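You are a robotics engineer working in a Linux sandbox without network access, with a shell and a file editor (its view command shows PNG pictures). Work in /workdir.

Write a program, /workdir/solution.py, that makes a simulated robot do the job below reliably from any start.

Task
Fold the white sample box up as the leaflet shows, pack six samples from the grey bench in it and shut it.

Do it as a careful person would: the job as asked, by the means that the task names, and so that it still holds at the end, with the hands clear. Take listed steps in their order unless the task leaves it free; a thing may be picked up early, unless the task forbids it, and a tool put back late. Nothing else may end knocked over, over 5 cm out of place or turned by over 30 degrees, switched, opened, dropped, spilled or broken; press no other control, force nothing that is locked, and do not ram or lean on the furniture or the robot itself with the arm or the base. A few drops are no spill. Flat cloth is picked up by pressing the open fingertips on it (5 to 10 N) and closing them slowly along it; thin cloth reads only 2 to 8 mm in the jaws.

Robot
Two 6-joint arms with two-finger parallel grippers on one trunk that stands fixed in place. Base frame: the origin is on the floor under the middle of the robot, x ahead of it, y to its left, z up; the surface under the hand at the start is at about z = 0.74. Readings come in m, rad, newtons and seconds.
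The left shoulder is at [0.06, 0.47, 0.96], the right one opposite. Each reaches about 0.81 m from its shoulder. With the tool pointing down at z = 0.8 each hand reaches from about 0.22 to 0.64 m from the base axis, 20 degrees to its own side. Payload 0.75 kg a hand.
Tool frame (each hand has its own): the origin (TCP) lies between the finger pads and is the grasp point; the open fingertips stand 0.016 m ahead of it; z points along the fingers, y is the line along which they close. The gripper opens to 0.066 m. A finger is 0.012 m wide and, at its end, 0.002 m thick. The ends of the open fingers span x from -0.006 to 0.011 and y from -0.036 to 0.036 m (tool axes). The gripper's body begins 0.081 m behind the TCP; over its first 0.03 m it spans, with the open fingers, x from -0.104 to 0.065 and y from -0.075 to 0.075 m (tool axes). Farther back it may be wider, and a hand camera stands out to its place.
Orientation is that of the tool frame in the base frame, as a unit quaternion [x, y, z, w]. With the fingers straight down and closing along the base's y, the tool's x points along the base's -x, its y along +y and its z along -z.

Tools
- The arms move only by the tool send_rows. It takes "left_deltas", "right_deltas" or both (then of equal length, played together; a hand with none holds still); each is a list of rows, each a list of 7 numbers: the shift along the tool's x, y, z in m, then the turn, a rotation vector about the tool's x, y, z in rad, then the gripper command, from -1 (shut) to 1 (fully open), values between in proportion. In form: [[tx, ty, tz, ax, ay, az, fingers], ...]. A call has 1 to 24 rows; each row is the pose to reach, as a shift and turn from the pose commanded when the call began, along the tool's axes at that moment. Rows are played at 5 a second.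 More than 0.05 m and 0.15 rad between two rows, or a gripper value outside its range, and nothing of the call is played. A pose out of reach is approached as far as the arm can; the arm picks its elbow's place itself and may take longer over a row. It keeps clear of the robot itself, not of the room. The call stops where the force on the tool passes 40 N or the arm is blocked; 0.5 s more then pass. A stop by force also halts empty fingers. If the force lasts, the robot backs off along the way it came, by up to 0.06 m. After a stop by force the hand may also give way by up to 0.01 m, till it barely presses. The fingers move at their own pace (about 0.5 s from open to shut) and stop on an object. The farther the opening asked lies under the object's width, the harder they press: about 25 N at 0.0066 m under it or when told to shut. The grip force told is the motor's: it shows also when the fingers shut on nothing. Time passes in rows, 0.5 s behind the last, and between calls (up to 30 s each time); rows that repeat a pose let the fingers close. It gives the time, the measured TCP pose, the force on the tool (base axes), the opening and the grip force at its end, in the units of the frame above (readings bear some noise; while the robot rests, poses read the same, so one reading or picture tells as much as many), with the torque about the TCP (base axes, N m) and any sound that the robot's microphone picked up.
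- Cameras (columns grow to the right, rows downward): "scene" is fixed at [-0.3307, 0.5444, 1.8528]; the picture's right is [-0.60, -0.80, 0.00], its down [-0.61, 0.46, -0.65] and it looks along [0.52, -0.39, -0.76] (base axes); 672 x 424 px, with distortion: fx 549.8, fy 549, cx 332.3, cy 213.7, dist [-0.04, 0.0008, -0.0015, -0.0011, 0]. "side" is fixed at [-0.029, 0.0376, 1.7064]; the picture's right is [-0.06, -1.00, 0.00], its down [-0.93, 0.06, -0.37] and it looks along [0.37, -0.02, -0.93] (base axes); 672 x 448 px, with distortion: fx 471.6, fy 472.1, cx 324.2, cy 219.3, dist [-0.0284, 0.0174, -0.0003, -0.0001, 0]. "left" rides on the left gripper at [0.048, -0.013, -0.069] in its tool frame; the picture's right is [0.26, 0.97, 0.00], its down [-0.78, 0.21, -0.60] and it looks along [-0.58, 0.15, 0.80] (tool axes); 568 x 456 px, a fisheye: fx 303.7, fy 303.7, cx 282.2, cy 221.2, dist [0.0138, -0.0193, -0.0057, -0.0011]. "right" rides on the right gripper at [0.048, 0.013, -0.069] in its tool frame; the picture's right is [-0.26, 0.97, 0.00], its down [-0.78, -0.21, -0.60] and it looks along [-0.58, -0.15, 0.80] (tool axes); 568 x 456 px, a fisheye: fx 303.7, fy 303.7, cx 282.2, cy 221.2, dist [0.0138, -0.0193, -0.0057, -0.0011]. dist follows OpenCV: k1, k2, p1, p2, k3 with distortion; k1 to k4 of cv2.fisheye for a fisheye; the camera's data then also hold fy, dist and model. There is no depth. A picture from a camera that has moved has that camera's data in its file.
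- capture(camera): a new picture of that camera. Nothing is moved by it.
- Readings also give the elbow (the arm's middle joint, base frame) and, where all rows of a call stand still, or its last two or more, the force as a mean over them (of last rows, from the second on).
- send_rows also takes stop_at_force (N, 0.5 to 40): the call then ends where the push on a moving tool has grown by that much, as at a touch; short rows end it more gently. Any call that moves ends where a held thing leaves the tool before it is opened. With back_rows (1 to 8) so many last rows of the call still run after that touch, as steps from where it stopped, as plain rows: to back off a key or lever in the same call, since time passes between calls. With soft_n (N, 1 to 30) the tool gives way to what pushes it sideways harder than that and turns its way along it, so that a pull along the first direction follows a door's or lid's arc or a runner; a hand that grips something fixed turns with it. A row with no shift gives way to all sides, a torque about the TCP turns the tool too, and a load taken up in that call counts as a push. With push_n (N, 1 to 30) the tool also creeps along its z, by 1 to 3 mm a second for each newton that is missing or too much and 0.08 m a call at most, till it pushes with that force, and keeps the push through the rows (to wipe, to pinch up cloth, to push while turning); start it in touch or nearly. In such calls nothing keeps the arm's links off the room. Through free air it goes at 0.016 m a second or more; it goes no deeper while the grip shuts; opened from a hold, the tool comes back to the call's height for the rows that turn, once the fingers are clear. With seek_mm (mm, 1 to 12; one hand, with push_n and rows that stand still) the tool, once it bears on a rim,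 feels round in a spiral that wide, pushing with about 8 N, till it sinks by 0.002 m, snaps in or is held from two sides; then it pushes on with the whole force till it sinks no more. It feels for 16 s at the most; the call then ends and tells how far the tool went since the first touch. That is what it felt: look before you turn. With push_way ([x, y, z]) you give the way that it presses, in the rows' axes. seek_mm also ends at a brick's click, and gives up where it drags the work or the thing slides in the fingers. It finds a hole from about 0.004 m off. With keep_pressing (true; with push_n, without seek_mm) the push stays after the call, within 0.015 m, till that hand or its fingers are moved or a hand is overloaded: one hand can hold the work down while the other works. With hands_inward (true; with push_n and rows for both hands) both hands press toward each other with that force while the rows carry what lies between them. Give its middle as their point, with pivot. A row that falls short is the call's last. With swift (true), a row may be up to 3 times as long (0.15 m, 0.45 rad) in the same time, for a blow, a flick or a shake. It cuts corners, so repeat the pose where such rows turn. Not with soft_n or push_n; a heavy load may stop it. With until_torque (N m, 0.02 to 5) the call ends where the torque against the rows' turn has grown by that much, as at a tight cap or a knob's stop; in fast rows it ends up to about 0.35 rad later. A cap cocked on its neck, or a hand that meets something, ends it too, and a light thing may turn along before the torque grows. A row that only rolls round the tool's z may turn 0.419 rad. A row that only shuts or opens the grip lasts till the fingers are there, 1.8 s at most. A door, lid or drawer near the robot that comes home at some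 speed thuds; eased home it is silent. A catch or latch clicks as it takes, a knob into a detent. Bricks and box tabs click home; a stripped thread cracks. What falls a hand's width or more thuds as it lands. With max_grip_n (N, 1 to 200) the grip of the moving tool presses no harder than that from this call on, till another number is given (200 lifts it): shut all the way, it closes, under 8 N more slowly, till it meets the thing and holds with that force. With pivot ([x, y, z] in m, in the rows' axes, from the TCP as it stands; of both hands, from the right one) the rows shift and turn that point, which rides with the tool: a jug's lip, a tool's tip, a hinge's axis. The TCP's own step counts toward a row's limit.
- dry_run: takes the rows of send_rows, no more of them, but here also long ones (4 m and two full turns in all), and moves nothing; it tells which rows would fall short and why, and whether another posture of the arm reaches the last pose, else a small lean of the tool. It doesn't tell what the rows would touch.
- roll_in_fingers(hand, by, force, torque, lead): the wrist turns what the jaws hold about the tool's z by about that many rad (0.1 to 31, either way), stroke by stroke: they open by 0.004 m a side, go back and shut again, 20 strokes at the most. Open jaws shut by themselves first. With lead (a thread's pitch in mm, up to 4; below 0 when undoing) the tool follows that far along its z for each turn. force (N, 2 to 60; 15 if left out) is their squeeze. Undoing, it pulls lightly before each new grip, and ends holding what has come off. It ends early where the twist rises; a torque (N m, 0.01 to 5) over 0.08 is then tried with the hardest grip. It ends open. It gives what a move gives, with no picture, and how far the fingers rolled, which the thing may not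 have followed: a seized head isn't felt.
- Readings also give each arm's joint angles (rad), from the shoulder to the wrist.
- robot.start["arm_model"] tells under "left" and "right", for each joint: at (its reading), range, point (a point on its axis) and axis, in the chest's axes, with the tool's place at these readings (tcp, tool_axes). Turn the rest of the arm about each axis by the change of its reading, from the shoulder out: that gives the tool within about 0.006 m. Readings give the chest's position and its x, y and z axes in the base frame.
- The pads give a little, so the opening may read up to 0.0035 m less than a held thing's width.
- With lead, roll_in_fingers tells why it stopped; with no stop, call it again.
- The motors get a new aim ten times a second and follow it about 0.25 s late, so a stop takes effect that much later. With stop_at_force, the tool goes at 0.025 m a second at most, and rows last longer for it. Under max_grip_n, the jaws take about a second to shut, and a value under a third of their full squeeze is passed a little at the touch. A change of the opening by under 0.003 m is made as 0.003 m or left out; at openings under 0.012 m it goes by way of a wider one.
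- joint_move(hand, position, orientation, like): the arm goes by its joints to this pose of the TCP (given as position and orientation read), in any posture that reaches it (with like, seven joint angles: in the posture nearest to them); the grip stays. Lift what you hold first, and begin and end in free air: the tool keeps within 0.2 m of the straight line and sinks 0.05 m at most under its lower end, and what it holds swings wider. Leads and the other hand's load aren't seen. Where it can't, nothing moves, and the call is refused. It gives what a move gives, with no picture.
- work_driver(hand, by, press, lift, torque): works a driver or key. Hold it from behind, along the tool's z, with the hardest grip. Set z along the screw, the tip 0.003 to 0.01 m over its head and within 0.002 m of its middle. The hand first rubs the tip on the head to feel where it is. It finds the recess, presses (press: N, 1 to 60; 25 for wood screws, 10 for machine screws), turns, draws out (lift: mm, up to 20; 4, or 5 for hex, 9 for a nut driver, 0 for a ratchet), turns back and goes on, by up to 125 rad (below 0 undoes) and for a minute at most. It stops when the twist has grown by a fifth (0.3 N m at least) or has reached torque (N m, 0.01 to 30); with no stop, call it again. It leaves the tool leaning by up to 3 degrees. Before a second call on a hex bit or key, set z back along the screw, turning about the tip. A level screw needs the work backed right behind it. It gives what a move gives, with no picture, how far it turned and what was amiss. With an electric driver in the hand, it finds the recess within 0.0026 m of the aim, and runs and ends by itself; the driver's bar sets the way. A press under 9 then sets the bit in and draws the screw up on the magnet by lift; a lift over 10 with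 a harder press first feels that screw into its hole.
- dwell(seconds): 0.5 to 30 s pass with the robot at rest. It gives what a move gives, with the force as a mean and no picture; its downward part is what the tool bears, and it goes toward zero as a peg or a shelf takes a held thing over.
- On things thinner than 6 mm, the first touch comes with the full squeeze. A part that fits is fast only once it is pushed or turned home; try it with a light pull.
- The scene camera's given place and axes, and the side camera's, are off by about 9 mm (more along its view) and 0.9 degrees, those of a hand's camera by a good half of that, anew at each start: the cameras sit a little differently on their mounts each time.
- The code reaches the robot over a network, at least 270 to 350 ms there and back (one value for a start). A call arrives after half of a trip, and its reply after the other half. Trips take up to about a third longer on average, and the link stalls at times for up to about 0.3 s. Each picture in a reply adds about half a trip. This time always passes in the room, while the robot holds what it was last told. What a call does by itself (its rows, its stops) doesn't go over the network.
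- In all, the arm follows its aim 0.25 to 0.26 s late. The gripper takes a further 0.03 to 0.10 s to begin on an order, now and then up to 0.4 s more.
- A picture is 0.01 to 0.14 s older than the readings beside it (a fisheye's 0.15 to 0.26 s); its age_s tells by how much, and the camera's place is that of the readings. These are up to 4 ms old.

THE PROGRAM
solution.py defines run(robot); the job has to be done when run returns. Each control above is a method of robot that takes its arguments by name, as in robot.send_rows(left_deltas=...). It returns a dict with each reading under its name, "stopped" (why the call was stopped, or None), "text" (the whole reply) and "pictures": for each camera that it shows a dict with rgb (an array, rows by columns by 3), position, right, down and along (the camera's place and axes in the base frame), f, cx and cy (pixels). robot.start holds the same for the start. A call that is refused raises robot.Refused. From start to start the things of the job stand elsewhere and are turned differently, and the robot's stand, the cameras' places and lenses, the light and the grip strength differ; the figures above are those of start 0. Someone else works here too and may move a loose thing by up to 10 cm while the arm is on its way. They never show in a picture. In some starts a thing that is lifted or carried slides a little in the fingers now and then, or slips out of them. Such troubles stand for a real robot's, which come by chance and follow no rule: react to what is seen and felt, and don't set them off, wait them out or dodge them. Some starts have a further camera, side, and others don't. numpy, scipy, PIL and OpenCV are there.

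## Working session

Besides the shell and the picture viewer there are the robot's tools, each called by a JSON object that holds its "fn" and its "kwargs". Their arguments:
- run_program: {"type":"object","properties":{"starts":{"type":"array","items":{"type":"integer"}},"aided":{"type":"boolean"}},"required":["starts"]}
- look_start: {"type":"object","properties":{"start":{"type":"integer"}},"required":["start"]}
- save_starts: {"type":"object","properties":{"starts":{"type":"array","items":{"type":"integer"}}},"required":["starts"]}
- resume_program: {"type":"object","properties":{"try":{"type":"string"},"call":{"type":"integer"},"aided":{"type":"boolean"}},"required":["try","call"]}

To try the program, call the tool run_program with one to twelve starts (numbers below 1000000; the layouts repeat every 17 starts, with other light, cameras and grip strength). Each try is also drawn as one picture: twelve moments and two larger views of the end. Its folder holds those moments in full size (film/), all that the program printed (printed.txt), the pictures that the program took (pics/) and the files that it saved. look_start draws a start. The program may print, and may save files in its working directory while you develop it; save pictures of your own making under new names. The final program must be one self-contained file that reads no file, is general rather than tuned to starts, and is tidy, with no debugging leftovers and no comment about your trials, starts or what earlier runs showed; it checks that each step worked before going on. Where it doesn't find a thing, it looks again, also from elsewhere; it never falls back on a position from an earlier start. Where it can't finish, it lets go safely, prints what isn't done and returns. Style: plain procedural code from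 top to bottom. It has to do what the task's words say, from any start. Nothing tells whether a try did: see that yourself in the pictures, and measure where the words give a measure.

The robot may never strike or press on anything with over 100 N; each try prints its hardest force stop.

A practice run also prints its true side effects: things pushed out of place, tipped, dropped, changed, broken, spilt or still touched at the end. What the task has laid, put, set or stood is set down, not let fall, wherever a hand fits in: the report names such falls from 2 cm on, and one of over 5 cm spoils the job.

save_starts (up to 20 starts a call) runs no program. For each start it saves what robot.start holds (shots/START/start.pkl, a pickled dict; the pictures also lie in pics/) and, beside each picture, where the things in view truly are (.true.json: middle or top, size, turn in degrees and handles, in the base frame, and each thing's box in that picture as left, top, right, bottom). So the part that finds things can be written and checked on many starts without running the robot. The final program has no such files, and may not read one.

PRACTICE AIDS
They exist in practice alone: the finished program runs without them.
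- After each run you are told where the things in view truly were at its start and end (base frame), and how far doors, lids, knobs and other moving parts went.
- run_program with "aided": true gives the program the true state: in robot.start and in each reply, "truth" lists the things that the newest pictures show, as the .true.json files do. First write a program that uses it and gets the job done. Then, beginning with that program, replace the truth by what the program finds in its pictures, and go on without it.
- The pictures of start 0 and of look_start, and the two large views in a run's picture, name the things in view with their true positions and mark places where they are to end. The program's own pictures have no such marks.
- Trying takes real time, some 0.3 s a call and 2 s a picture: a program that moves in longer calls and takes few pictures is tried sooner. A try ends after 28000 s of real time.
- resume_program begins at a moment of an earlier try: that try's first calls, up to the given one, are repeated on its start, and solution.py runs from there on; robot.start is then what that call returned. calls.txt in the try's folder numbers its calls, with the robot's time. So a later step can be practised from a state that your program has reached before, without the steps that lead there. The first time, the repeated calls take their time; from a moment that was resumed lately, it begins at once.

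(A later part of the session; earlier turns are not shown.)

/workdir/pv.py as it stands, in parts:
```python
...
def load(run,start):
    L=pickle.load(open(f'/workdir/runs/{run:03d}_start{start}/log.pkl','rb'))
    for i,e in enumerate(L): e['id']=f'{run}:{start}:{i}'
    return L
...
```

```bash
cd /workdir; cat src/g_lid.py src/h_run.py
```

```text
# ---------------------------------------------------------------- the lid

def front_grip():
    return flipped(pose_at(on_box(0, -77.5, 20), -Z, box_way(0, 1)), X)


def grip_front():
    """The right hand holds the tray by its front wall."""
    if "right" not in S["pins"]:
        make_room("right")
        travel("right", shifted(front_grip(), Z * 0.05), 0.04)
        look("right")
        T = front_grip()
        play({"right": toward("right", T) + [row(T)] + [row(T, 0)] * 4 + [row(T, 0, -Z * 8)] * 2})
        expect(0.006 < S["reply"]["right_width"] < 0.012, "I missed the front wall")
        keep_pressing("right")


def raise_lid(again):
    """Tip the tray so that the lid leaves the bench, slip a finger under it, and swing it up with the back wall."""
    def fork(chord, slope, depth):
        out = box_way(0, 1)
        tip = on_box(-30, 81.5, 1.5) + ray(out, chord) * 0.232 + ray(out, 180 + max(slope, chord)) * depth * MM
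        return row(flipped(finger_at(tip, ray(out, 180 + slope), ray(out, 90 + slope), JAW), X), JAW)

    grip_front()
    if angle_of("back wall") < 25:
        first, top = max(12, angle_of("back wall") + 0.8 * angle_of("lid") - 2), 100 + 4 * again
        doubt(["back wall"], range(0, 60, 2))
        travel("left", *fork(first, 28, -25)[:2])
        tipped = [row(about(on_box(0, -83), box_way(1, 0), angle) @ meant("right"), 0, -Z * 8) for angle in np.linspace(0, 17 + 12 - first, 8)]
        play({"right": tipped + tipped[-1:] * 2})
        keep_pressing("right")
        play({"left": [fork(first, 28, depth) for depth in np.linspace(-25, 45, 7)]})
        play({"right": tipped[::-1] + tipped[:1] * 2})
        keep_pressing("right")
        play({"left": [fork(*p) for p in stages((first, 28, 45), (30, 38, 50), (60, 45, 55), (top, 58, 60))]})
        play({"left": [fork(*p) for p in stages((top, 58, 60), (60, 50, 45), (45, 45, 20), (45, 45, -30), step=8)]})
        set_fold("back wall", 38, 6)
        set_fold("lid", 2, 3)
        forget_box(0.002, 1)
    inspect_lid()
    expect(angle_of("back wall") > 25, "the lid did not stay up")


def inspect_lid():
    travel("left", view_pose("left", on_box(0, 215, 100), 0.23, -Z - 0.1 * box_way(0, 1), box_way(1, 0)), JAW, 0.22)
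    check_folds("left")


def bend_in_air(name, spot, along, stops):
    """Take a flap of the raised lid by its faces and carry it through (back wall, flap) angles."""
    G = pose_at(np.array([*spot, 1.5]) * MM, along, -Z)

    def grip(wall, angle, back=0.0):
        return panel(name, {"back wall": wall, name: angle}) @ G @ frame(p=-Z * back)

    travel("left", grip(angle_of("back wall"), angle_of(name), 0.05), 0.05, height=0.22)
    look("left")
    first = angle_of("back wall"), angle_of(name)
    play({"left": [row(grip(*first, back)) for back in (0.05, 0.04, 0.03, 0.02, 0.01, 0, 0)] + [row(grip(*first), 0)] * 4})
    expect(0.0008 < S["reply"]["left_width"] < 0.005, "I missed the " + name)
    doubt([name], range(0, 70, 3))
    play({"left": [row(grip(*p)) for p in stages(first, stops[0])]})
    play({"left": [row(grip(*p)) for p in stages(*stops)] + [row(grip(*stops[1]), 0.025)] * 3 + [row(grip(*stops[1], back)) for back in (0.015, 0.03, 0.05)]})
    set_fold("back wall", 35, 4)
    set_fold("lid", angle_of("lid"), 3)
    set_fold(name, stops[1][1] - 3, 4)


def bend_lid_flaps(again):
    """The wings are bent only so far that they stay springy: their friction on the sides keeps the lid shut."""
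    for name, spot, along, stops in (("left lid wing", (-117.5, 250), (0.24, -0.97, 0), ((42, 98), (42, 52))),
                                     ("right lid wing", (117.5, 250), (-0.24, -0.97, 0), ((42, 98), (42, 52))),
                                     ("lid flap", (-30, 301), (0, -1, 0), ((24, 112), (36, 60)))):
        if angle_of(name) < 38:
            grip_front()
            bend_in_air(name, spot, along, stops)
            inspect_lid()
            expect(angle_of(name) >= 38, f"the {name} did not stay bent")
    withdraw("left")


# ---------------------------------------------------------------- packing

SLOTS = ((55, 35), (-54, 35), (0.5, 35), (55, -31), (-54, -31), (0.5, -31))


def carry_box(x, y, yaw):
    """Slide the tray by its front wall."""
    goal = frame(turn(Z, yaw), [x, y, BENCH])
    if len(between(box_pose(), goal, 0.015, 5)) > 1:
        grip_front()
        T = meant("right")
        end = goal @ inv(box_pose()) @ T
        del S["pins"]["right"]
        play({"right": [row(P, 0, -Z * 2) for P in between(T, end, 0.01, 2)] + [row(end, 0, -Z * 2)] + [row(end, 0.04)] * 3 + [row(shifted(end, Z * up)) for up in (0.02, 0.04, 0.06)]})
        set_box(goal, 0.004, 2)


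def put_in(grip, x, y):
    """Carry the held sample low, lift it over the front wall and set it down, with the outer finger clear of the side."""
    def pose(y, z):
        return box_pose() @ frame(p=np.array([x, y, z]) * MM) @ grip

    travel("right", pose(-124, 27), height=0.039)
    if holding():
        stops = [pose(*p) for p in ((-124, 27), (-122, 59), (-31, 59), (-31, 30), (y, 30))]
        play({"right": [row(P) for A, B in zip(stops, stops[1:]) for P in between(A, B, 0.02) + [B]]})
        look("right")
    if holding():
        T, width = pose(y, 3), S["reply"]["right_width"]
        play({"right": toward("right", shifted(T, Z * 0.003), step=0.009) + [row(T), row(T)]})
        T = shifted(T, -box_way(1, 0) * np.sign(round(x / 50)) * 0.0015)
        play({"right": [row(T, width + 0.004)] * 3 + [row(shifted(T, Z * up)) for up in (0.005, 0.012, 0.03, 0.05)]})
        forget_box(0.002, 1)


def free_slots(pic):
    """The places in the tray where card shows, not wood."""
    eye, warmth, free = eye_of(pic, S["x"])[0], warmth_of(pic), []
    whiteness = pic["grey"] / pic["white"] - warmth + np.median(warmth[pic["grey"] > 0.8 * pic["white"]])
    for x, y in SLOTS:
        spots = np.array([on_box(x + a, y + b, 21) for a in range(-14, 15, 7) for b in range(-18, 19, 6)])
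        seen = sample(whiteness, project(pic, eye, spots))[~hidden(pic, eye[:3, 3], spots)]
        expect(np.isfinite(seen).sum() > 8, "I can't see into the tray")
        if np.nanmedian(seen) > 0.37:
            free.append((x, y))
    return free


def pack(again):
    carry_box(0.41, -0.12, -10)
    grip = flipped(pose_at(Z * 0.012, -Z, X), -Y)
    for _ in range(16):
        free = free_slots(inspect("right", 0, 0))
        if not free:
            return
        loose = S["samples"] = S["samples"] if len(S["samples"]) == len(free) else find_samples(len(free))
        loose.sort(key=lambda T: np.linalg.norm(T[:3, 3] - on_box(0, 0)))
        sample = loose.pop(0)
        if pick(sample if sample[0, 0] > 0 else sample @ frame(turn(Z, 180)), grip):
            put_in(grip, *free[0])
    raise Setback("the samples could not be packed")


# ---------------------------------------------------------------- shutting

def lid_at(theta, **flaps):
    """The folds when the lid stands theta degrees above the tray."""
    wall = min(90, 180 - theta - np.interp(theta, [80, 145], [10, 0]))
    return dict(zip(LID, (wall, 180 - theta - wall)), **{name.replace("_", " "): angle for name, angle in flaps.items()})


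def lid_angle():
    return 180 - angle_of("back wall") - angle_of("lid")


def set_lid(theta, spread):
    for name, angle in lid_at(theta).items():
        set_fold(name, angle, spread)


def near_corner(theta, wing, depth, slope):
    """The left fingertips astride the lid's near crease, pushing the lid."""
    folds = lid_at(theta, left_lid_wing=wing)
    inner, down = on_panel("lid", -62, 241.5, folds)
    outer = on_panel("left lid wing", -92.5 - depth, 241.5, folds)[0]
    across = unit(inner - outer)
    T = flipped(pose_at((inner + outer) / 2, -np.cross(across, np.cross(ray(box_way(0, 1), slope), across)), across), -Y)
    return row(shifted(T, -down * 0.005 * abs(T[:3, 0] @ down)), np.linalg.norm(inner - outer), down * 1.5)


def near_wing(theta, wing, push=0.0):
    """One left fingertip on the near wing, the other just over the lid."""
    folds, width = lid_at(theta, left_lid_wing=wing), 0.064
    lid, outer = panel("lid", folds), on_panel("left lid wing", -121.5, 243.5, folds)[0]
    x, y, z = put(inv(lid), outer)
    across = unit(put(lid, [x + np.sqrt(width ** 2 - (z + 0.006) ** 2), y, -0.006]) - outer)
    T = flipped(finger_at(outer, -np.cross(across, np.cross(ray(box_way(0, 1), 62), across)), across, width), -Y)
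    return row(T, width, box_way(1, 0) * push, outer)


def far_wing(theta, wing, push=0.0, back=0.0, opening=0.0):
    """The right hand's grip on the faces of the far wing."""
    G = pose_at(np.array([118.5, 246.5, 1.5]) * MM, turn(Z, -37) @ -Y, Z)
    return row(panel("right lid wing", lid_at(theta, right_lid_wing=wing)) @ G @ frame(p=-Z * back), opening, box_way(-1, 0) * push)


def front_corner(theta, flap, behind, depth, push=0.0):
    """The right fingertips astride the lid's front crease."""
    folds = lid_at(theta, lid_flap=flap)
    upper = on_panel("lid", 45, 279.5 - behind, folds)[0]
    lower, inward = on_panel("lid flap", 45, 279.5 + depth, folds)
    T = flipped(pose_at((upper + lower) / 2, np.cross(box_way(1, 0), lower - upper), lower - upper), X)
    return row(T, np.linalg.norm(lower - upper), inward * push)


def short_of(hand, way):
    """How far the fingertips are short of where they are meant to be, along a direction."""
    return (put(meant(hand), TIP) - put(where(hand), TIP)) @ way


def backstop(hand, x, y, z, lean, height):
    """Stand the fingertips against a wall, so that the tray can't slide that way."""
    side = own_side(hand)
    T = flipped(pose_at(on_box(x, y, z), turn(box_way(-side, 0), lean) @ -Z, box_way(1, 0)), -Y)
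    travel(hand, shifted(T, box_way(0, side) * 0.02), 0.05, height)
    move(hand, T, step=0.006)


def lean_lid():
    first = lid_angle() + 18
    backstop("right", 0, -86, 33, 40, 0.09)
    stops = [stop for stop in ((163, 5, 35, 42), (120, 5, 35, 45), (90, 5, 35, 55), (70, 20, 35, 60), (53, 35, 34, 62)) if stop[0] < first + 20]
    travel("left", shifted(near_corner(*stops[0])[0], box_way(0, 1) * 0.05), 0.064, height=0.17)
    play({"left": [near_corner(*p) for p in stages(*stops)]})
    set_lid(53, 2)
    forget_box(0.002, 1)
    look("left")
    move("right", shifted(meant("right"), box_way(0, -1, 1) * 0.03))


def wings_in():
    """Squeeze both wings in against each other and lower them between the sides."""
    def squeeze(*stops, step=5):
        path = stages(*stops, step=step)
        play({"left": [near_wing(p[0], p[1], p[3]) for p in path], "right": [far_wing(p[0], p[2], p[3]) for p in path]})

    travel("right", far_wing(lid_angle(), angle_of("right lid wing"), 0, 0.06)[0], 0.04, height=0.06)
    look("right")
    theta, wing, push = lid_angle(), angle_of("right lid wing"), 5.0
    play({"right": [far_wing(theta, wing, 0, back, 0.04) for back in (0.05, 0.04, 0.03, 0.02, 0.01, 0, 0)] + [far_wing(theta, wing)] * 4})
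    expect(0.0008 < S["reply"]["right_width"] < 0.005, "I missed the far wing")
    move("left", *near_wing(theta, 40)[:2], 0.005)
    squeeze((theta, 40, wing, 0), (53, 50, 60, 0), (53, 98, 95, push))
    for high, low in ((53, 53), (53, 53), (53, 48), (48, 44), (44, 39), (39, 34)):
        before, push = push, np.clip(push + 300 * (short_of("left", box_way(1, 0)) + short_of("right", box_way(-1, 0))), 2, 12)
        squeeze((high, 98, 95, before), (low, 98, 95, push), (low, 98, 95, push), step=2.5)
    squeeze((34, 98, 95, push), (34, 88, 90, 0.7 * push), (34, 80, 88, 0))
    on_lid = near_corner(34, 55, 30, 60)
    play({"left": toward("left", *on_lid[:2], 0.005) + [on_lid]})
    play({"right": [far_wing(34, 90, 0, back, 0.008) for back in (0, 0, 0, 0.01, 0.025, 0.05, 0.075)]})
    play({"left": [near_corner(*p) for p in stages((34, 55, 30, 60), (22, 55, 26, 58), step=3)]})
    set_lid(22, 2)
    for name in WINGS:
        set_fold(name, 88, 3)
    forget_box(0.003, 1.5)
    look("right")


def tuck_in():
    """Bend the lid's flap down behind the front wall and press the lid home."""
    def press(theta, lean, force=0.0, up=0.0):
        spot = on_panel("lid", 45, 253.5, lid_at(theta))[0] + Z * up
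        return row(flipped(finger_at(spot, ray(box_way(0, 1), 270 + lean), box_way(0, -1), 0.05), X), 0.05, -Z * force, spot)

    T, opening, _ = front_corner(22, 45, 30, 28)
    travel("right", shifted(T, Z * 0.03), opening, height=0.14)
    move("right", T, step=0.008)
    move("left", shifted(meant("left"), box_way(0, 0.7, 1) * 0.05))
    backstop("left", -20, 86, 36, 45, 0.11)
    play({"right": [front_corner(*p) for p in stages((22, 45, 30, 28, 0), (22, 56, 30, 27, 0), (21, 108, 26, 24, 7))]})
    play({"right": [front_corner(*p) for p in stages((21, 108, 26, 24, 7), (9, 106, 26, 21, 7), step=2)]})
    play({"right": [press(*p) for p in stages((9, 35), (8, 5), (0, -5), step=4)] + [press(0, -5, force) for force in (4, 8, 12, 12)]})
    play({"right": [press(0, -5, force) for force in (6, 0)] + [press(0, -5, 0, up) for up in (0.005, 0.02, 0.06)]})
    move("left", shifted(meant("left"), box_way(0, 1, 1) * 0.05))
    set_lid(0, 2)
    set_fold("lid flap", 89, 2)
    forget_box(0.008, 3)


def shut(again):
    if lid_angle() > 100:
        carry_box(0.41, -0.12, -10)
    flaps = WINGS + ["lid flap"]
    doubt(LID + flaps, stages((30, 0, 48, 48, 56), (50, 25, 48, 48, 56), (52, 55, 50, 50, 56), (90, 50, 88, 88, 56), (90, 80, 88, 88, 70), (90, 92, 88, 88, 88), step=3))
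    if lid_angle() > 45:
        lean_lid()
        wings_in()
    for name in flaps:
        doubt([name], [*range(0, 50, 5), 56 + 32 * (name in WINGS), 88])
    if lid_angle() > 3:
        tuck_in()
    inspect("right", 0, -20)
    expect(lid_angle() < 3, "the lid is not down")
    expect(min(map(angle_of, flaps)) > 50, "a flap of the lid is outside the tray")


# ---------------------------------------------------------------- the job

STEPS = (("finding the blank", survey),
         ("putting the samples aside", clear_bench),
         ("starting the sides", start_sides),
         ("folding the sides up", fold_sides),
         ("turning the front ears in", fold_front_ears),
         ("rolling the front wall over", fold_front),
         ("turning the back ears in", fold_back_ears),
         ("raising the back wall", raise_lid),
         ("bending the lid's flaps", bend_lid_flaps),
         ("packing the samples", pack),
         ("shutting the lid", shut))
TRIES = 4


def stand_back():
    """Put down what is held and take both hands away."""
    if holding() and "taken" in S:
        set_down(S["taken"], 0.07)
    for hand in sorted(HANDS, key=lambda hand: hand in S["pins"]):
        let_go(hand, 0.05 * (put(where(hand), TIP)[2] < BENCH + 0.2))
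    for hand in HANDS:
        withdraw(hand)


def carry_out(step):
    """Try a step till it works. After a setback, let go and see afresh how the box stands."""
    for again in range(TRIES):
        try:
            if again:
                stand_back()
                find_box()
            step(again)
            S["doubts"] = {}
            return True
        except (Setback, S["robot"].Refused) as trouble:
            print("Setback:", trouble)
    return False


def run(robot):
    begin(robot)
    for number, (_, step) in enumerate(STEPS):
        if not carry_out(step):
            print("Not done:", ", ".join(name for name, _ in STEPS[number:]))
            break
    else:
        print("The box is folded, packed and shut.")
    try:
        stand_back()
    except (Setback, robot.Refused) as trouble:
        print("The hands could not be taken away:", trouble)
```

```bash
cd /workdir; cat src/e_samples.py; cat src/x_dev.py
```

```text
# ---------------------------------------------------------------- samples

def leaflet_gap(T):
    """How far the hand's body keeps from where the leaflet may stand."""
    x, y, z = put(T, BODY).T
    return np.maximum(0.585 + 0.55 * (z - BENCH) - x, -0.12 - y).min()


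def in_box(T):
    return (abs(put(inv(box_pose()), T[:3, 3])[:2]) < [0.095, 0.08]).all()


def find_samples(count=6):
    """That many samples on the bench, from as many views as it takes."""
    found = []
    for x, y in ((0.46, -0.12), (0.36, -0.06), (0.56, -0.05), (0.56, -0.31), (0.42, -0.3), (0.64, -0.2), (0.46, 0.03), (0.32, -0.2), (0.32, 0.02)):
        target = np.array([x, y, BENCH])
        out = outward("right", target)
        travel("right", view_pose("right", target, 0.3, -Z + 0.1 * out, np.cross(Z, out)), JAW)
        pic = picture("right")
        seen = [T for T in samples_in(pic) if not in_box(T)]
        found = seen + [F for F in found if not shows(pic, F) and all(np.linalg.norm(F[:3, 3] - T[:3, 3]) > 0.035 for T in seen)]
        if len(found) == count:
            return found
    raise Setback(f"I see {len(found)} samples on the bench, not {count}")


def sample_grip(sample, others, height):
    """The handiest grip on a sample, as a pose in its frame; None if it is out of reach."""
    best, grip = 0, None
    for yaw in (0, 90, 180, 270):
        for lean in range(-30, 31, 10):
            for roll in (-8, 0, 8):
                R = turn(Z, yaw) @ turn(X, lean) @ turn(Y, roll)
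                G = pose_at(Z * height, -R[:, 2], R[:, 0])
                T = sample @ G
                fingers = put(T, [TIP + Y * 0.037, TIP - Y * 0.037])
                free = min([(abs(put(inv(O), fingers))[:, :2] - SAMPLE[:2] / 2).max(1).min() for O in others], default=1)
                score = 100 - abs(lean) / 2 - 2 * abs(roll) - 20 * (yaw % 180 > 0) - 5000 * max(0, 0.01 - free) - 40 * (T[0, 0] > 0)
                if score > best and min(body_gap(T), leaflet_gap(T)) > 0.015 and reach_slack("right", T) > 0.08:
                    best, grip = score, G
    return grip


def holding():
    return 0.038 < S["reply"]["right_width"] < 0.06 and S["reply"]["right_grasp_force"] > 5


def pick(sample, grip):
    """Take a sample with the right hand, after a last look at it. False if it has gone or was missed."""
    travel("right", shifted(sample @ grip, Z * 0.06), JAW, 0.07)
    seen = [T for T in samples_in(picture("right")) if np.linalg.norm(T[:3, 3] - sample[:3, 3]) < 0.03]
    if not seen:
        return False
    T = S["taken"] = (seen[0] if seen[0][:3, 0] @ sample[:3, 0] > 0 else seen[0] @ frame(turn(Z, 180))) @ grip
    play({"right": toward("right", shifted(T, Z * 0.025), step=0.015) + [row(shifted(T, Z * up)) for up in (0.018, 0.011, 0.005, 0, 0)]})
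    settle("right", T, 0.0015, 2)
    play({"right": [row(T, 0)] * 4})
    if not holding():
        play({"right": [row(T, JAW)] * 2})
    return holding()


def set_down(T, height):
    """Carry the held sample to a tool pose and let go. False if it was lost on the way."""
    travel("right", shifted(T, Z * 0.012), height=height)
    held, width = holding(), S["reply"]["right_width"]
    if held:
        play({"right": [row(shifted(T, Z * 0.005)), row(T), row(T, force=-3 * Z), row(T, force=-3 * Z)] + [row(T, min(JAW, width + 0.01))] * 3})
    return held


def park(sample, others):
    """Move a sample to a free spot on the right. Gives its new place, or None if it has to be looked for again."""
    grip = sample_grip(sample, others, 0.008)
    if grip is None:
        slide({"right": sample[:3, 3] + Z * SAMPLE[2]}, frame(p=-outward("right", sample[:3, 3]) * 0.07), 7, 0.016)
    elif pick(sample, grip):
        spots = [frame(turn(Z, yaw), [x, y, BENCH]) for y in (-0.375, -0.295) for x in (0.59, 0.51, 0.43, 0.35) for yaw in (0, 180, 90, 270)]
        place = next((P for P in spots if all(np.linalg.norm(P[:3, 3] - T[:3, 3]) > 0.072 for T in others)
                      and reach_slack("right", P @ grip) > 0.1 and (P @ grip)[0, 0] < 0.5), None)
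        expect(place is not None, "there is no room to put a sample aside")
        if set_down(place @ grip, 0.045):
            return place
    return None


def clear_bench(again):
    """Put the samples aside, so that the box can come to where both hands reach it."""
    samples = find_samples()
    for _ in range(20):
        samples.sort(key=lambda T: np.linalg.norm(T[:3, 3] - [0.4, -0.35, BENCH]))
        todo = [T for T in samples if T[1, 3] > -0.28]
        if not todo:
            S["samples"] = samples
            return
        others = [T for T in samples if T is not todo[0]]
        place = park(todo[0], others)
        samples = find_samples() if place is None else others + [place]
    raise Setback("the samples could not be put aside")


import pickle, sys, base64, zlib, time
np.set_printoptions(precision=1, suppress=True, linewidth=200)
LOG, TR, SHOWN, CKPT, CALLS, TRACE = [], {}, {}, {}, [0], []
RESUME = FROM = UNTIL = None
CHEAT = False
AB = {n: "".join(w[0] for w in n.split()) for n in NAMES}
fmt = lambda v, d=0: ",".join(f"{x:.{d}f}" for x in v)


def trace(s, loud=False):
    s = f"{S['reply']['clock']:.0f} {s}"
    TRACE.append(s)
    if loud:
        print(s)


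def truth(reply=None):
    reply = reply or S["reply"]
    now = CALLS[0]
    for t in reply.get("truth", []):
        if t["name"].startswith("white sample box"):
            TR[t["name"][17:] or "base"] = dict(t, call=now)
    TR["samples"] = dict(all=[t for t in reply.get("truth", []) if t["name"] == "sample"])
    if all(TR.get(n, {}).get("call") == now for n in ("base", "lid")) and TR.get("back wall", {}).get("call") != now:
        b = TR["base"]
        d = (np.array(TR["lid"]["pivot"]) - b["centre"]) @ turn(Z, b["yaw"])
        TR["back wall"] = dict(now=np.degrees(np.arctan2(d[2], d[1] - 0.0815)), call=now)
    return TR


def state():
    t = TR
    if "base" not in t:
        return ""
    b = t["base"]
    s = f"box {b['centre'][0]*1000:.0f},{b['centre'][1]*1000:.0f},{b['yaw']:.0f}" + (f" t{b['tilt']}" if b["tilt"] else "")
    if SHOWN.get("box") == s:
        s = ""
    else:
        SHOWN["box"] = s
    return s + "".join(f" {AB[n]}={v['now']:.0f}" for n, v in t.items() if n in FOLDS and abs(v["now"] - SHOWN.get(n, 0)) > 1.4 and not SHOWN.update({n: v["now"]}))


def caller():
    f = sys._getframe(2)
    names = []
    while f and len(names) < 2:
        if f.f_code.co_name not in ("play", "move", "note", "look", "squeeze", "_play", "<lambda>", "inspect", "check_folds", "hover", "wrapped", "carry_out"):
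            names.append(f.f_code.co_name + (f":{f.f_lineno - f.f_code.co_firstlineno}" if not names else ""))
        f = f.f_back
    return names[0] if not names[0].startswith("travel") else "travel<" + names[1]


_note = note
def note(reply):
    _note(reply)
    truth(reply)
    for line in reply["text"].split("\n"):
        if line and not line.startswith(("left_", "right_", "chest", "clock", "left joints", "right joints", "stops so far")):
            trace("## " + line[:160])
    return reply


_play = play
def play(paths, **options):
    who = caller()
    try:
        _play(paths, **options)
    finally:
        s, B, r = state(), inv(box_pose()), S["reply"]
        if not who.startswith("travel") or s or holding():
            for h in paths:
                tip = put(B @ where(h), TIP) * 1000
                s += f" |{h[0]} {fmt(tip)} lag {fmt(tip - put(B @ meant(h), TIP) * 1000)} w{r[h + '_width'] * 1000:.1f} g{r[h + '_grasp_force']:.0f} F{fmt(np.array(r[h + '_force']) @ B[:3, :3].T)}"
            if holding() and TR["samples"]["all"]:
                t = min(TR["samples"]["all"], key=lambda t: np.linalg.norm(t["centre"] - where("right")[:3, 3]))
                s += f" held {fmt((put(inv(where('right')), t['centre']) - TIP) * 1000)} t{t['tilt']}"
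            trace(f"#{CALLS[0]} {who} {s}")


_picture = picture
def picture(name):
    reply = S["robot"].capture(camera=name)
    pic = prepare(name, reply["pictures"][name])
    truth(reply)
    seen = list(TR["samples"]["all"])
    if "truth" in reply and name != "scene":
        truth(S["robot"].capture(camera="scene"))
    S["pic"] = pic
    LOG.append(dict(pic={k: v for k, v in pic.items() if k not in ("grey", "rgb")}, x=S["x"].copy(), P=S["P"].astype(np.float32), mount=S["mount"], q=dict(S["q"]), who=caller(), call=CALLS[0],
                    reply={k: v for k, v in S["reply"].items() if k not in ("pictures", "truth", "text")}, base=TR.get("base"), samples=seen, held=holding(),
                    folds={n: v["now"] for n, v in TR.items() if n in FOLDS and v["call"] >= CALLS[0] - 1}, png=cv2.imencode(".jpg", pic["rgb"], [1, 97])[1]))
    return pic


def inject(folds):
    b = TR["base"]
    S["x"][116:119] = np.radians(b["yaw"]), *b["centre"][:2]
    i = np.arange(116, 119)
    S["P"][i] = 0; S["P"][:, i] = 0; S["P"][i, i] = np.square([0.006, 0.0006, 0.0006])
    for n, a in folds.items():
        set_fold(n, a, 0.6)


_match_box = match_box
def match_box(pic, doubts):
    r = _match_box(pic, doubts)
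    S["match"] = f"{r['good'].sum()}/{len(r['good'])}"
    return r


_look = look
def look(camera, doubts=None):
    x0, P0, failed, t0 = S["x"].copy(), S["P"].copy(), "", time.process_time()
    try:
        _look(camera, doubts)
    except Setback:
        failed = " FAILED"
        if not CHEAT:
            LOG[-1].update(doubts=dict(doubts or {}), after=S["x"].copy(), look=True)
            trace(f"look {camera} {caller()} FAILED", True)
            raise
    e = LOG[-1]
    e.update(doubts=dict(doubts or {}), after=S["x"].copy(), look=True)
    if "base" in TR:
        b, f, x = TR["base"], fold_angles(), S["x"][SLOT["box"]]
        d, dyaw = (x[3:5] - b["centre"][:2]) * 1000, np.degrees(x[2]) - b["yaw"]
        d -= S.get("offset", 0)
        wrong = {n: a for n, a in e["folds"].items() if abs(f[n] - a) > (4 if n in SIDES + LID + FRONT[:1] else 8)}
        big = bool(failed or wrong or abs(dyaw) > 1.6 or abs(d).max() > (4 if "offset" in S else 25))
        trace(f"#{CALLS[0]} look {camera} {caller()}{failed} {S['match']} err {fmt(d)},{dyaw:.1f} " + " ".join(f"{AB[n]}{f[n]:.0f}/{a:.0f}" for n, a in wrong.items()) + " FIX" * (big and CHEAT) + f" {time.process_time() - t0:.1f}s" + state())
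        if big and CHEAT:
            S["fixes"] = S.get("fixes", 0) + 1
            S["x"], S["P"] = x0, P0
            inject(e["folds"])
            S["x"][117:119] += S.get("offset", 0) * MM
            r = match_box(S["pic"], {})
            if r["good"].sum() > 25:
                accept(r)
    else:
        x = S["x"][SLOT["box"]]
        trace(f"#{CALLS[0]} look {camera} {caller()} {S['match']} box {fmt(x[3:5] * 1000)},{np.degrees(x[2]):.0f} moved {fmt((S['x'] - x0)[117:119] * 1000)} " + " ".join(f"{AB[n]}={angle_of(n):.0f}" for n in sum(doubts or {}, ())))
    return S["pic"]


class Counting:
    def __init__(self, robot):
        self.robot, self.start, self.Refused = robot, robot.start, robot.Refused

    def __getattr__(self, name):
        def call(**kw):
            CALLS[0] += 1
            return getattr(self.robot, name)(**kw)
        return call


def checkpoint(label):
    keep = {k: v for k, v in S.items() if k not in ("robot", "pic")}
    keep["reply"] = {k: v for k, v in S["reply"].items() if k != "pictures"}
    CKPT[label] = (CALLS[0], pickle.dumps(keep), pickle.dumps(TR))


class Done(BaseException):
    pass


def staged(step):
    def wrapped(again):
        if not again:
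            checkpoint(step.__name__)
            if step.__name__ == UNTIL:
                raise Done
        trace(f"== {step.__name__} {again}")
        fixes = S.get("fixes", 0)
        try:
            step(again)
        except (Setback, S["robot"].Refused) as trouble:
            trace(f"{step.__name__} SETBACK {str(trouble)[:90]}", True)
            if again + 1 >= GIVE_UP:
                raise Done
            raise
        if step.__name__ == "survey" and "base" in TR:
            S["offset"] = (S["x"][117:119] - TR["base"]["centre"][:2]) * 1000
        trace(f"{step.__name__} ok" + (f" ({S['fixes'] - fixes} fixes)" if S.get("fixes", 0) > fixes else ""), True)
    wrapped.__name__ = step.__name__
    return wrapped


GIVE_UP = 3
_begin, _run = begin, run
def begin(robot):
    if not RESUME:
        return _begin(robot)
    known = pickle.loads(zlib.decompress(base64.b64decode(RESUME)))
    CALLS[0], saved, tr = known[min(known, key=lambda t: abs(t - robot.start["clock"]))]
    S.update(pickle.loads(saved), robot=robot)
    TR.update(pickle.loads(tr))


def run(robot):
    global STEPS
    names = [step.__name__ for _, step in STEPS]
    STEPS = [(a, staged(globals()[step.__name__])) for a, step in STEPS[names.index(FROM) if FROM else 0:]]
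    try:
        _run(Counting(robot))
    except Done:
        pass
    finally:
        checkpoint("end")
        open("trace.txt", "w").write("\n".join(TRACE) + "\n")
        pickle.dump(LOG, open("log.pkl", "wb"))
        pickle.dump(CKPT, open("ckpt.pkl", "wb"))
```

```bash
cd /workdir; for s in 10 3; do echo "=== $s"; sed -n '/== fold_front 0/,/== fold_back_ears 0/p' runs/071_start$s/trace.txt | cut -c1-210 | head -60; done
```

```text
=== 10
559 == fold_front 0
565 #260 look right pin:10 80/123 err 2,2,0.7  0.1s
570 #261 pin:11  |r 0,-81,6 lag 0,-3,-0 w0.0 g25 F-2,-3,28
571 #262 unpin:3  |l -1,44,25 lag -1,-0,-1 w60.1 g0 F6,-6,-5
574 #265 look left start_front:8 115/126 err 3,2,0.6  0.1s
579 #266 start_front:10  ls=91 |l -97,19,24 lag -1,-1,-0 w1.9 g34 F-3,6,6
583 #267 start_front:15 box 405,-46,-1 t36 fw=36 lfe=86 rfe=77 rs=84 |l -96,-13,78 lag 0,5,-6 w1.9 g33 F-6,13,-2
587 #268 start_front:16 box 405,-31,-1 t2 fw=2 lfe=78 rfe=75 |l -97,19,27 lag -1,-1,3 w1.9 g34 F-1,2,6
590 #269 let_go:5 box 405,-31,-1 t1 |l -97,49,57 lag -1,0,-2 w21.8 g0 F4,-5,-5
592 #270 unpin:3 box 405,-30,-1 fw=8 |r 1,-78,25 lag 1,-0,-1 w0.0 g26 F6,5,-6
599 #274 look left pin:10 36/55 err 2,2,0.7  0.1s
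603 #275 pin:11 box 405,-29,-1 |l 3,46,6 lag 3,1,-0 w59.6 g0 F4,-5,23
606 #278 look right fold_front:5 163/207 err 4,1,0.8  0.3s
611 #281 look right roll_front:14 62/81 err 5,1,0.9 fw12/8 0.1s
615 #282 roll_front:18  fw=28 wt=11 iw=10 lfe=79 ls=87 |r 1,-157,55 lag 1,-7,-1 w0.0 g26 F-5,-11,1
624 #284 roll_front:19 box 405,-28,0 fw=11 wt=143 iw=8 lfe=100 ls=84 rfe=99 |r 1,-74,23 lag 1,-6,-2 w34.2 g0 F-6,-8,6
627 #285 latch:3  fw=4 wt=158 lfe=109 rfe=108 |r 1,-76,11 lag 1,-6,-1 w27.9 g1 F-2,-3,9
629 #286 latch:4  fw=9 iw=12 lfe=117 rfe=116 |r 2,-85,13 lag 2,-7,-1 w0.0 g26 F7,9,-2
629 fold_front SETBACK the inner wall did not come down
632 #287 let_go:5  fw=19 wt=94 iw=2 lfe=78 rfe=75 |r -1,-86,62 lag -1,-1,-1 w19.9 g0 F6,6,-3
634 #288 let_go:5  wt=91 |l -2,77,43 lag -1,-0,-1 w59.8 g0 F7,-5,-6
646 #295 look left find_box:9 160/257 err 0,2,-0.2 iw29/2 ls89/84 0.7s
646 == fold_front 1
653 #298 look left pin:10 14/58 err 0,2,-0.2 ls89/84 0.1s
656 #299 pin:11  |l 1,45,6 lag 1,-0,-0 w59.8 g0 F-1,-3,24
660 #302 look right roll_front:14 65/88 err 2,1,-0.0 fw34/19 wt49/91 iw38/2 ls88/84 0.1s
664 #303 roll_front:18  |r -3,-89,64 lag -3,4,-2 w14.1 g0 F-7,-9,-0
670 #304 roll_front:19  fw=14 wt=86 |r -0,-70,20 lag -0,-2,-5 w34.2 g0 F0,-2,3
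672 #305 latch:3  |r -2,-72,7 lag -2,-3,-5 w28.3 g0 F1,3,4
674 #306 latch:4 box 405,-27,0 wt=79 |r 3,-90,8 lag 3,-12,-5 w0.0 g24 F6,6,-4
674 fold_front SETBACK the inner wall did not come down
677 #307 let_go:5  |r -2,-85,61 lag -2,-0,-2 w19.9 g0 F4,5,-4
680 #308 let_go:5  |l -2,77,43 lag -1,-1,-2 w59.8 g0 F6,-4,-6
692 #315 look left find_box:9 173/255 err 1,-1,0.2 iw26/1 ls88/84 0.7s
692 == fold_front 2
699 look left pin:10 FAILED
699 fold_front SETBACK the box is not as I expected it
=== 3
469 == fold_front 0
475 #225 look right pin:10 89/100 err 0,3,-0.7  0.1s
480 #226 pin:11  |r 2,-80,8 lag 2,-2,2 w0.0 g18 F0,-1,28
482 #227 unpin:3  |l 0,45,24 lag 1,1,-2 w59.8 g0 F7,-7,-6
484 #230 look left start_front:8 117/130 err 0,3,-0.6  0.1s
488 #231 start_front:10  ls=90 |l -95,22,24 lag 1,2,0 w2.0 g23 F-4,7,5
493 #232 start_front:15 box 413,-55,-1 t35 lfe=86 fw=35 |l -94,-11,80 lag 2,7,-4 w2.0 g23 F-10,21,-2
497 #233 start_front:16 box 414,-40,-1 lfe=80 fw=14 |l -95,22,25 lag 1,2,1 w2.0 g23 F-1,3,6
500 #234 let_go:5  |l -97,49,57 lag -1,-0,-1 w22.0 g0 F5,-6,-5
501 #235 unpin:3 box 414,-39,-1 |r -1,-80,24 lag -1,-2,-2 w0.0 g18 F6,3,-6
509 #239 look left pin:10 44/52 err -1,2,-0.6  0.1s
512 #240 pin:11  |l 1,47,5 lag 1,2,-1 w60.0 g0 F2,-2,25
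515 #243 look right fold_front:5 163/196 err -0,2,-0.3  0.3s
520 #246 look right roll_front:14 86/96 err -1,2,-0.3  0.1s
525 #247 roll_front:18  ls=87 lfe=82 fw=38 wt=8 iw=7 |r 0,-149,56 lag 0,0,-1 w0.0 g18 F0,-4,-5
534 #249 roll_front:19  ls=90 lfe=91 fw=91 wt=98 iw=33 rs=90 rfe=91 |r 3,-65,27 lag 3,3,2 w34.3 g1 F0,0,7
536 #250 latch:3  iw=57 rfe=90 |r -1,-68,11 lag -1,2,-2 w28.3 g1 F1,2,6
538 #251 latch:4  wt=70 iw=110 |r -1,-76,13 lag -1,2,-1 w9.6 g23 F9,17,-4
540 ## heard: click, click
540 #252 latch:8 box 413,-39,-1 wt=80 iw=99 |r -0,-79,14 lag -0,-1,-2 w25.5 g0 F7,9,-5
542 #253 latch:9  |r -0,-78,75 lag -0,-0,-1 w25.5 g0 F0,1,-5
546 #256 look right pin:10 54/56 err -0,2,-0.2  0.1s
549 #257 pin:11  wt=89 iw=90 |r -1,-76,50 lag -1,-0,2 w60.0 g0 F1,2,27
551 #258 unpin:3  |l -0,46,25 lag -0,1,-1 w60.0 g0 F6,-6,-6
551 fold_front ok
551 == fold_back_ears 0
```

```bash
cd /workdir; sed -n '/== fold_front_ears 0/,$p' runs/071_start15/trace.txt | cut -c1-230 | head -70; cat pv.py
```

```text
445 == fold_front_ears 0
463 #206 slide:14 box 418,-30,-1 fw=-0 |l -6,1,28 lag 2,-1,-0 w65.8 g0 F2,-2,-4 |r -24,-232,27 lag -1,1,-1 w66.1 g0 F-1,-0,-5
470 #210 look left shift_box:12 142/199 err 2,5,-0.2  0.1s
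477 #212 slide:14 box 411,-30,-1 |l -9,45,28 lag 2,2,-2 w65.8 g0 F2,-0,-3
480 #215 look left shift_box:12 158/178 err -1,7,0.0  0.1s
485 #218 look left pin:10 58/61 err -1,7,0.1  0.1s
489 #219 pin:11  |l -1,46,6 lag -1,1,-0 w59.9 g0 F1,-3,27
494 #222 look right sweep_ear:12 173/195 err -2,6,-0.1  0.1s
496 #223 sweep_ear:15  |r -113,-111,59 lag 1,-0,-0 w61.9 g0 F2,1,3
501 #224 sweep_ear:17 box 412,-30,-1 lfe=70 ls=92 |r -28,-107,12 lag 1,-1,0 w61.9 g0 F-6,-6,4
504 #225 sweep_ear:18  lfe=153 ls=90 |r -25,-50,12 lag 3,-2,0 w61.9 g0 F-3,-7,5
506 #226 sweep_ear:19  lfe=89 ls=84 |r -21,-94,51 lag 2,1,-0 w61.9 g0 F5,4,-5
509 #229 look right sweep_ear:12 130/147 err -2,5,0.0  0.1s
511 #230 sweep_ear:15  |r 116,-113,58 lag 1,-1,-0 w61.9 g0 F-10,-6,2
516 #231 sweep_ear:17  lfe=80 rs=92 rfe=65 |r 33,-109,12 lag 0,1,-1 w61.9 g0 F9,4,-4
519 #232 sweep_ear:18  rs=88 rfe=152 |r 33,-49,13 lag 4,-1,0 w61.9 g0 F-8,-7,3
522 #233 sweep_ear:19  rfe=82 |r 24,-95,52 lag 0,1,-1 w61.9 g0 F3,3,-5
525 #234 travel<fold_front_ears  rfe=80 |r -19,-95,157 lag 0,-0,-0 w66.1 g0 F-8,-9,-2
525 #236 look right fold_front_ears:5 180/204 err -3,3,-0.0  0.9s
525 fold_front_ears ok
525 == fold_front 0
532 #237 travel<pin  lfe=77 ls=92 |r 5,-82,28 lag 5,-4,2 w59.1 g0 F-6,-7,9
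532 #239 look right pin:10 82/134 err -2,5,-0.5 ls84/92 0.1s
536 #240 pin:11  |r 2,-78,11 lag 2,-0,5 w0.0 g26 F-2,-4,31
538 #241 unpin:3  |l -3,43,24 lag -2,-0,-3 w59.9 g0 F6,-6,-6
541 #244 look left start_front:8 77/127 err -2,5,-0.5 ls84/92 0.1s
546 #245 start_front:10  |l -96,21,24 lag 0,1,0 w2.0 g33 F-5,10,7
548 ## stopped in row 10 (right hand): the force on the tool passed its limit at 49 N (the readings are from after the stop); the commanded pose is now the measured on
548 #246 start_front:15 box 412,-33,0 t13 ls=90 fw=13 |l -96,13,47 lag 0,0,0 w2.0 g33 F4,-5,-1
548 fold_front SETBACK stopped in row 10 (right hand): the force on the tool passed its limit at 49 N (the readin
550 ## stopped in row 4 (right hand): the force on the tool passed its limit at 40 N (the readings are from after the stop); the commanded pose is now the measured one
550 #247 let_go:5 box 412,-30,0 fw=2 |l -96,14,46 lag 0,0,0 w21.8 g0 F-2,1,1
553 #248 let_go:5  |l -98,33,89 lag -2,-0,-3 w42.0 g0 F6,-8,-3
556 #249 let_go:5 box 412,-29,0 |r -1,-107,44 lag -1,-0,-3 w0.0 g26 F5,5,-6
572 #260 look left find_box:9 179/211 err -2,2,-0.7 ls84/90 0.3s
572 == fold_front 2
580 #263 look left pin:10 38/58 err -3,1,-0.9 ls85/90 0.1s
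583 #264 pin:11  |l 1,46,6 lag 1,1,-0 w59.9 g0 F4,-2,29
589 #265 travel<pin box 412,-30,0 ls=92 fw=-0 |r 2,-78,29 lag 2,-0,3 w59.9 g0 F-4,-4,7
589 #267 look right pin:10 70/120 err -2,4,-0.9 ls85/92 0.1s
593 #268 pin:11  |r 0,-78,11 lag 0,0,5 w0.0 g26 F-1,-3,30
595 #269 unpin:3  |l -2,44,24 lag -2,0,-3 w59.9 g0 F6,-6,-5
598 #272 look left start_front:8 67/128 err -2,3,-1.0 ls85/92 0.1sbox 412,-29,0
602 #273 start_front:10  ls=90 |l -96,20,24 lag 1,0,-0 w1.7 g33 F-3,7,7
605 ## stopped in row 7 (right hand): the force on the tool passed its limit at 50 N (the readings are from after the stop); the commanded pose is now the measured one
605 #274 start_front:15 box 414,-32,0 t10 fw=9 |l -94,15,40 lag 0,0,0 w1.7 g33 F3,-5,1
605 fold_front SETBACK stopped in row 7 (right hand): the force on the tool passed its limit at 50 N (the reading
# offline perception helpers: load(run,start) -> list of picture records; setup(e) -> pic; draw(pic,x); sheet(ims,cols)
import glob,pickle,sys,time
exec(''.join(open(f).read() for f in sorted(glob.glob('/workdir/src/[a-w]*_*.py'))))
np.set_printoptions(precision=1,suppress=True,linewidth=200)
AB={n:''.join(w[0] for w in n.split()) for n in NAMES}
def load(run,start):
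    L=pickle.load(open(f'/workdir/runs/{run:03d}_start{start}/log.pkl','rb'))
    for i,e in enumerate(L): e['id']=f'{run}:{start}:{i}'
    return L
def runs(lo=65,hi=999):
    out=[]
    for f in sorted(glob.glob('/workdir/runs/*_start*/log.pkl')):
        r,s=f.split('/')[-2].split('_start')
        if lo<=int(r)<=hi: out.append((int(r),int(s)))
    return out
def get(id):
    r,s,i=map(int,id.split(':')); return load(r,s)[i]
def DOUBT(e):
    return e['doubts'] if 'doubts' in e else {k:[v[0]]+stages(*v,step=2.5) for k,v in DOUBT0(e).items()}
def DOUBT0(e):
    u=e.get('unsure',()); d={}; f=fold_angles(e['x'])
    if 'wall top' in u: return {tuple(FRONT):np.array([(0,0,0),(12,0,0),(15,20,5),(25,40,12),(50,50,40),(50,40,70),(52,55,75),(90,80,100)])}
    if e['who'].startswith('fold_sides'): return {(s,s[:-4]+'front ear',s[:-4]+'back ear'):np.array([(10,0,0),(72,0,0),(94,-43,-43),(100,-43,-43)]) for s in SIDES}
    if e['who'].startswith('fold_front:'): return {('front wall',):np.array([(0,),(20,)])}
    if e['who'].startswith('shut'): return {tuple(LID+WINGS+['lid flap']):np.array([(33,0,48,48,56),(50,25,48,48,56),(52,55,50,50,56),(90,50,88,88,56),(90,80,88,88,70),(90,92,88,88,88)])}
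    return {(n,):np.array([(-45,),(100,)] if 'ear' in n else [(0,),(48,)] if n in SIDES+LID else [(0,),(70,)]) for n in u}
def setup(e):
    S.update(x=e['x'].copy(),P=e['P'].astype(float),mount=e['mount'],q=dict(e['q']),reply=e['reply'],pins={},doubts=DOUBT(e))
    return prepare(e['pic']['camera'],dict(e['pic'],rgb=cv2.imdecode(e['png'],1)))
def draw(pic,x,label='',k=1,mask=False):
    im=cv2.resize((255*(pic['rgb'][...,::-1]/255.)**0.8).astype(np.uint8),None,fx=k,fy=k,interpolation=cv2.INTER_CUBIC)
    if x is not None:
      ed=box_edges(pic,x)
      if len(ed[0]):
        miss,c=nearest_edges(pic,ed,3)
        for p,m,cc,l in zip(ed[0],miss,c,ed[4]):
            col=((255,128,0) if l==l else (0,255,0)) if cc>FAINT and abs(m)<1.2 else ((255,0,255) if l==l else (0,0,255))
            cv2.circle(im,tuple(np.round(((p+.5)*k-.5)*16).astype(int)),20,col,-1,cv2.LINE_AA,4)
    cv2.putText(im,label,(3,14),0,0.5,(0,255,255),1)
    return im
def sheet(ims,cols,scale=1.0):
    from mont import montage
    montage(ims,cols,scale,out='/workdir/tmp/a.png',labels=['']*len(ims))
```

```bash
cd /workdir; cat tmp/v.py; python3 - <<'E'
from pv import *
for r,s in ((71,15),(71,10)):
    L=load(r,s)
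    print([(i,e['who'],e['call']) for i,e in enumerate(L) if e['call']>(225 if s==15 else 250)])
E
sed -n 1,60p src/b_see.py
```

```text
exec(open('/workdir/pv.py').read())
ims=[]
for id in sys.argv[3:]:
    e=get(id); pic=setup(e); res=match_box(pic,S['doubts'])
    ims.append(draw(pic,res['x'],id+' '+e['who']))
sheet(ims,int(sys.argv[1]),float(sys.argv[2]))
[(40, 'sweep_ear:12', 229), (41, 'fold_front_ears:5', 236), (42, 'pin:10', 239), (43, 'start_front:8', 244), (44, 'find_box:8', 258), (45, 'find_box:9', 260), (46, 'pin:10', 263), (47, 'pin:10', 267), (48, 'start_front:8', 272)]
[(49, 'fold_front_ears:5', 257), (50, 'pin:10', 260), (51, 'start_front:8', 265), (52, 'pin:10', 274), (53, 'fold_front:5', 278), (54, 'roll_front:14', 281), (55, 'find_box:8', 293), (56, 'find_box:9', 295), (57, 'pin:10', 298), (58, 'roll_front:14', 302), (59, 'find_box:8', 313), (60, 'find_box:9', 315), (61, 'pin:10', 318)]


# ---------------------------------------------------------------- cameras

def given_pose(pic):
    axes = np.array([pic["right"], pic["down"], pic["along"]]).T
    return frame(Rotation.from_matrix(axes).as_matrix(), pic["position"])


def project(pic, eye, points):
    """Pixels of base-frame points; NaN outside the lens's field."""
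    c, k = put(inv(eye), points), pic["dist"]
    r = np.hypot(c[..., 0], c[..., 1]) + 1e-12
    angle = np.arctan2(r, c[..., 2])
    if pic["model"] == "fisheye":
        scale = np.where(angle < 1.03, angle * np.polyval([k[3], k[2], k[1], k[0], 1], angle ** 2) / r, np.nan)
        x, y = c[..., 0] * scale, c[..., 1] * scale
    else:
        depth = np.where(angle < 0.95, c[..., 2], np.nan)
        a, b = c[..., 0] / depth, c[..., 1] / depth
        r2 = a * a + b * b
        scale = np.polyval([k[4], k[1], k[0], 1], r2)
        x = a * scale + 2 * k[2] * a * b + k[3] * (r2 + 2 * a * a)
        y = b * scale + k[2] * (r2 + 2 * b * b) + 2 * k[3] * a * b
    return np.stack([pic["f"] * x + pic["cx"], pic["fy"] * y + pic["cy"]], -1)


def pixel_slopes(pic, eye, points):
    """Pixels of points, and their change per metre along each base axis."""
    pixels = project(pic, eye, points)
    return pixels, np.stack([project(pic, eye, points + 1e-5 * a) - pixels for a in np.eye(3)], -1) / 1e-5


def sample(image, pixels):
    return ndimage.map_coordinates(image, np.nan_to_num(pixels[..., ::-1], nan=-9).T, order=1, cval=np.nan).T


# ---------------------------------------------------------------- one estimate of arms, cameras and box

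SLOT = {"left": slice(0, 48), "right": slice(48, 96), "scene": slice(96, 102), "side": slice(102, 108),
        "jitter": slice(108, 114), "box": slice(114, 120), "folds": slice(120, 134)}
FINGER_EDGES = np.array([[[8.7, 0.1, 16], [13.6, 10.5, -8.2]], [[-1.7, 0, 16], [6.6, 0.1, 16]],
                         [[-19.9, 5.3, -37.2], [-1.7, 0, 16]]]) * MM
FAINT = 0.07


def begin_estimate():
    arm = np.tile(np.r_[np.full(3, 0.006), np.full(3, 0.0012)], (8, 1))
    arm[:6, :3] += 0.04 * np.array(AXES)
    arm[0] += [0.008, 0.008, 0, 0.003, 0.003, 0.003]
    arm[7] = [0.008] * 3 + [0.0035] * 3
    fixed = [0.015] * 3 + [0.01] * 3
    spread = np.r_[arm.ravel(), arm.ravel(), fixed, fixed, np.zeros(6), 1e-4, 1e-4, 0.05, 0.02, 0.02, 1e-4, np.full(14, 0.002)]
    S["x"], S["P"] = np.zeros(len(spread)), np.diag(spread ** 2)


def loosen(index, spread):
    """Let some entries of the estimate have changed by about this much."""
    index = np.atleast_1d(np.arange(len(S["x"]))[index])
    S["P"][index, index] += np.square(spread)
```

```bash
cd /workdir; python3 tmp/v.py 3 0.85 71:15:41 71:15:42 71:15:43 71:10:50 71:10:53 71:10:54; grep -n -A22 "^PANELS" src/a_geom.py
```

```text
163:PANELS = {
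164-    "base": (None, (0, 0), Z, symmetric([(96.5, -81.5), (96.5, 81.5)])),
165-    "left side": ("base", (-96.5, 0), Y, mirrored(SIDE)),
166-    "right side": ("base", (96.5, 0), -Y, SIDE),
167-    "left front ear": ("left side", (0, -78.5), -X, mirrored(FRONT_EAR)),
168-    "right front ear": ("right side", (0, -78.5), -X, FRONT_EAR),
169-    "left back ear": ("left side", (0, 78.5), X, mirrored(BACK_EAR)),
170-    "right back ear": ("right side", (0, 78.5), X, BACK_EAR),
171-    "front wall": ("base", (0, -81.5), -X, symmetric([(97.5, -126.5), (97.5, -81.5)])),
172-    "wall top": ("front wall", (0, -126.5), -X, symmetric([(94, -133.5), (94, -126.5)])),
173-    "inner wall": ("wall top", (0, -133.5), -X, symmetric([(90.8, -175.5), (93.6, -133.5)])),
174-    "back wall": ("base", (0, 81.5), X, symmetric([(96.5, 81.5), (96.5, 126.5)])),
175-    "lid": ("back wall", (0, 126.5), X, symmetric([(92.5, 126.5), (92.5, 279.5)])),
176-    "left lid wing": ("lid", (-92.5, 0), Y, mirrored(WING)),
177-    "right lid wing": ("lid", (92.5, 0), -Y, WING),
178-    "lid flap": ("lid", (0, 279.5), X, symmetric([(87, 279.5), (75.4, 315.6)])),
179-}
180-NAMES = list(PANELS)
181-FOLDS = NAMES[1:]
182-SIDES, FRONT_EARS, BACK_EARS, FRONT, LID, WINGS = FOLDS[:2], FOLDS[2:4], FOLDS[4:6], FOLDS[6:9], FOLDS[9:11], FOLDS[11:13]
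183-
184-
185-def crease(name):
```

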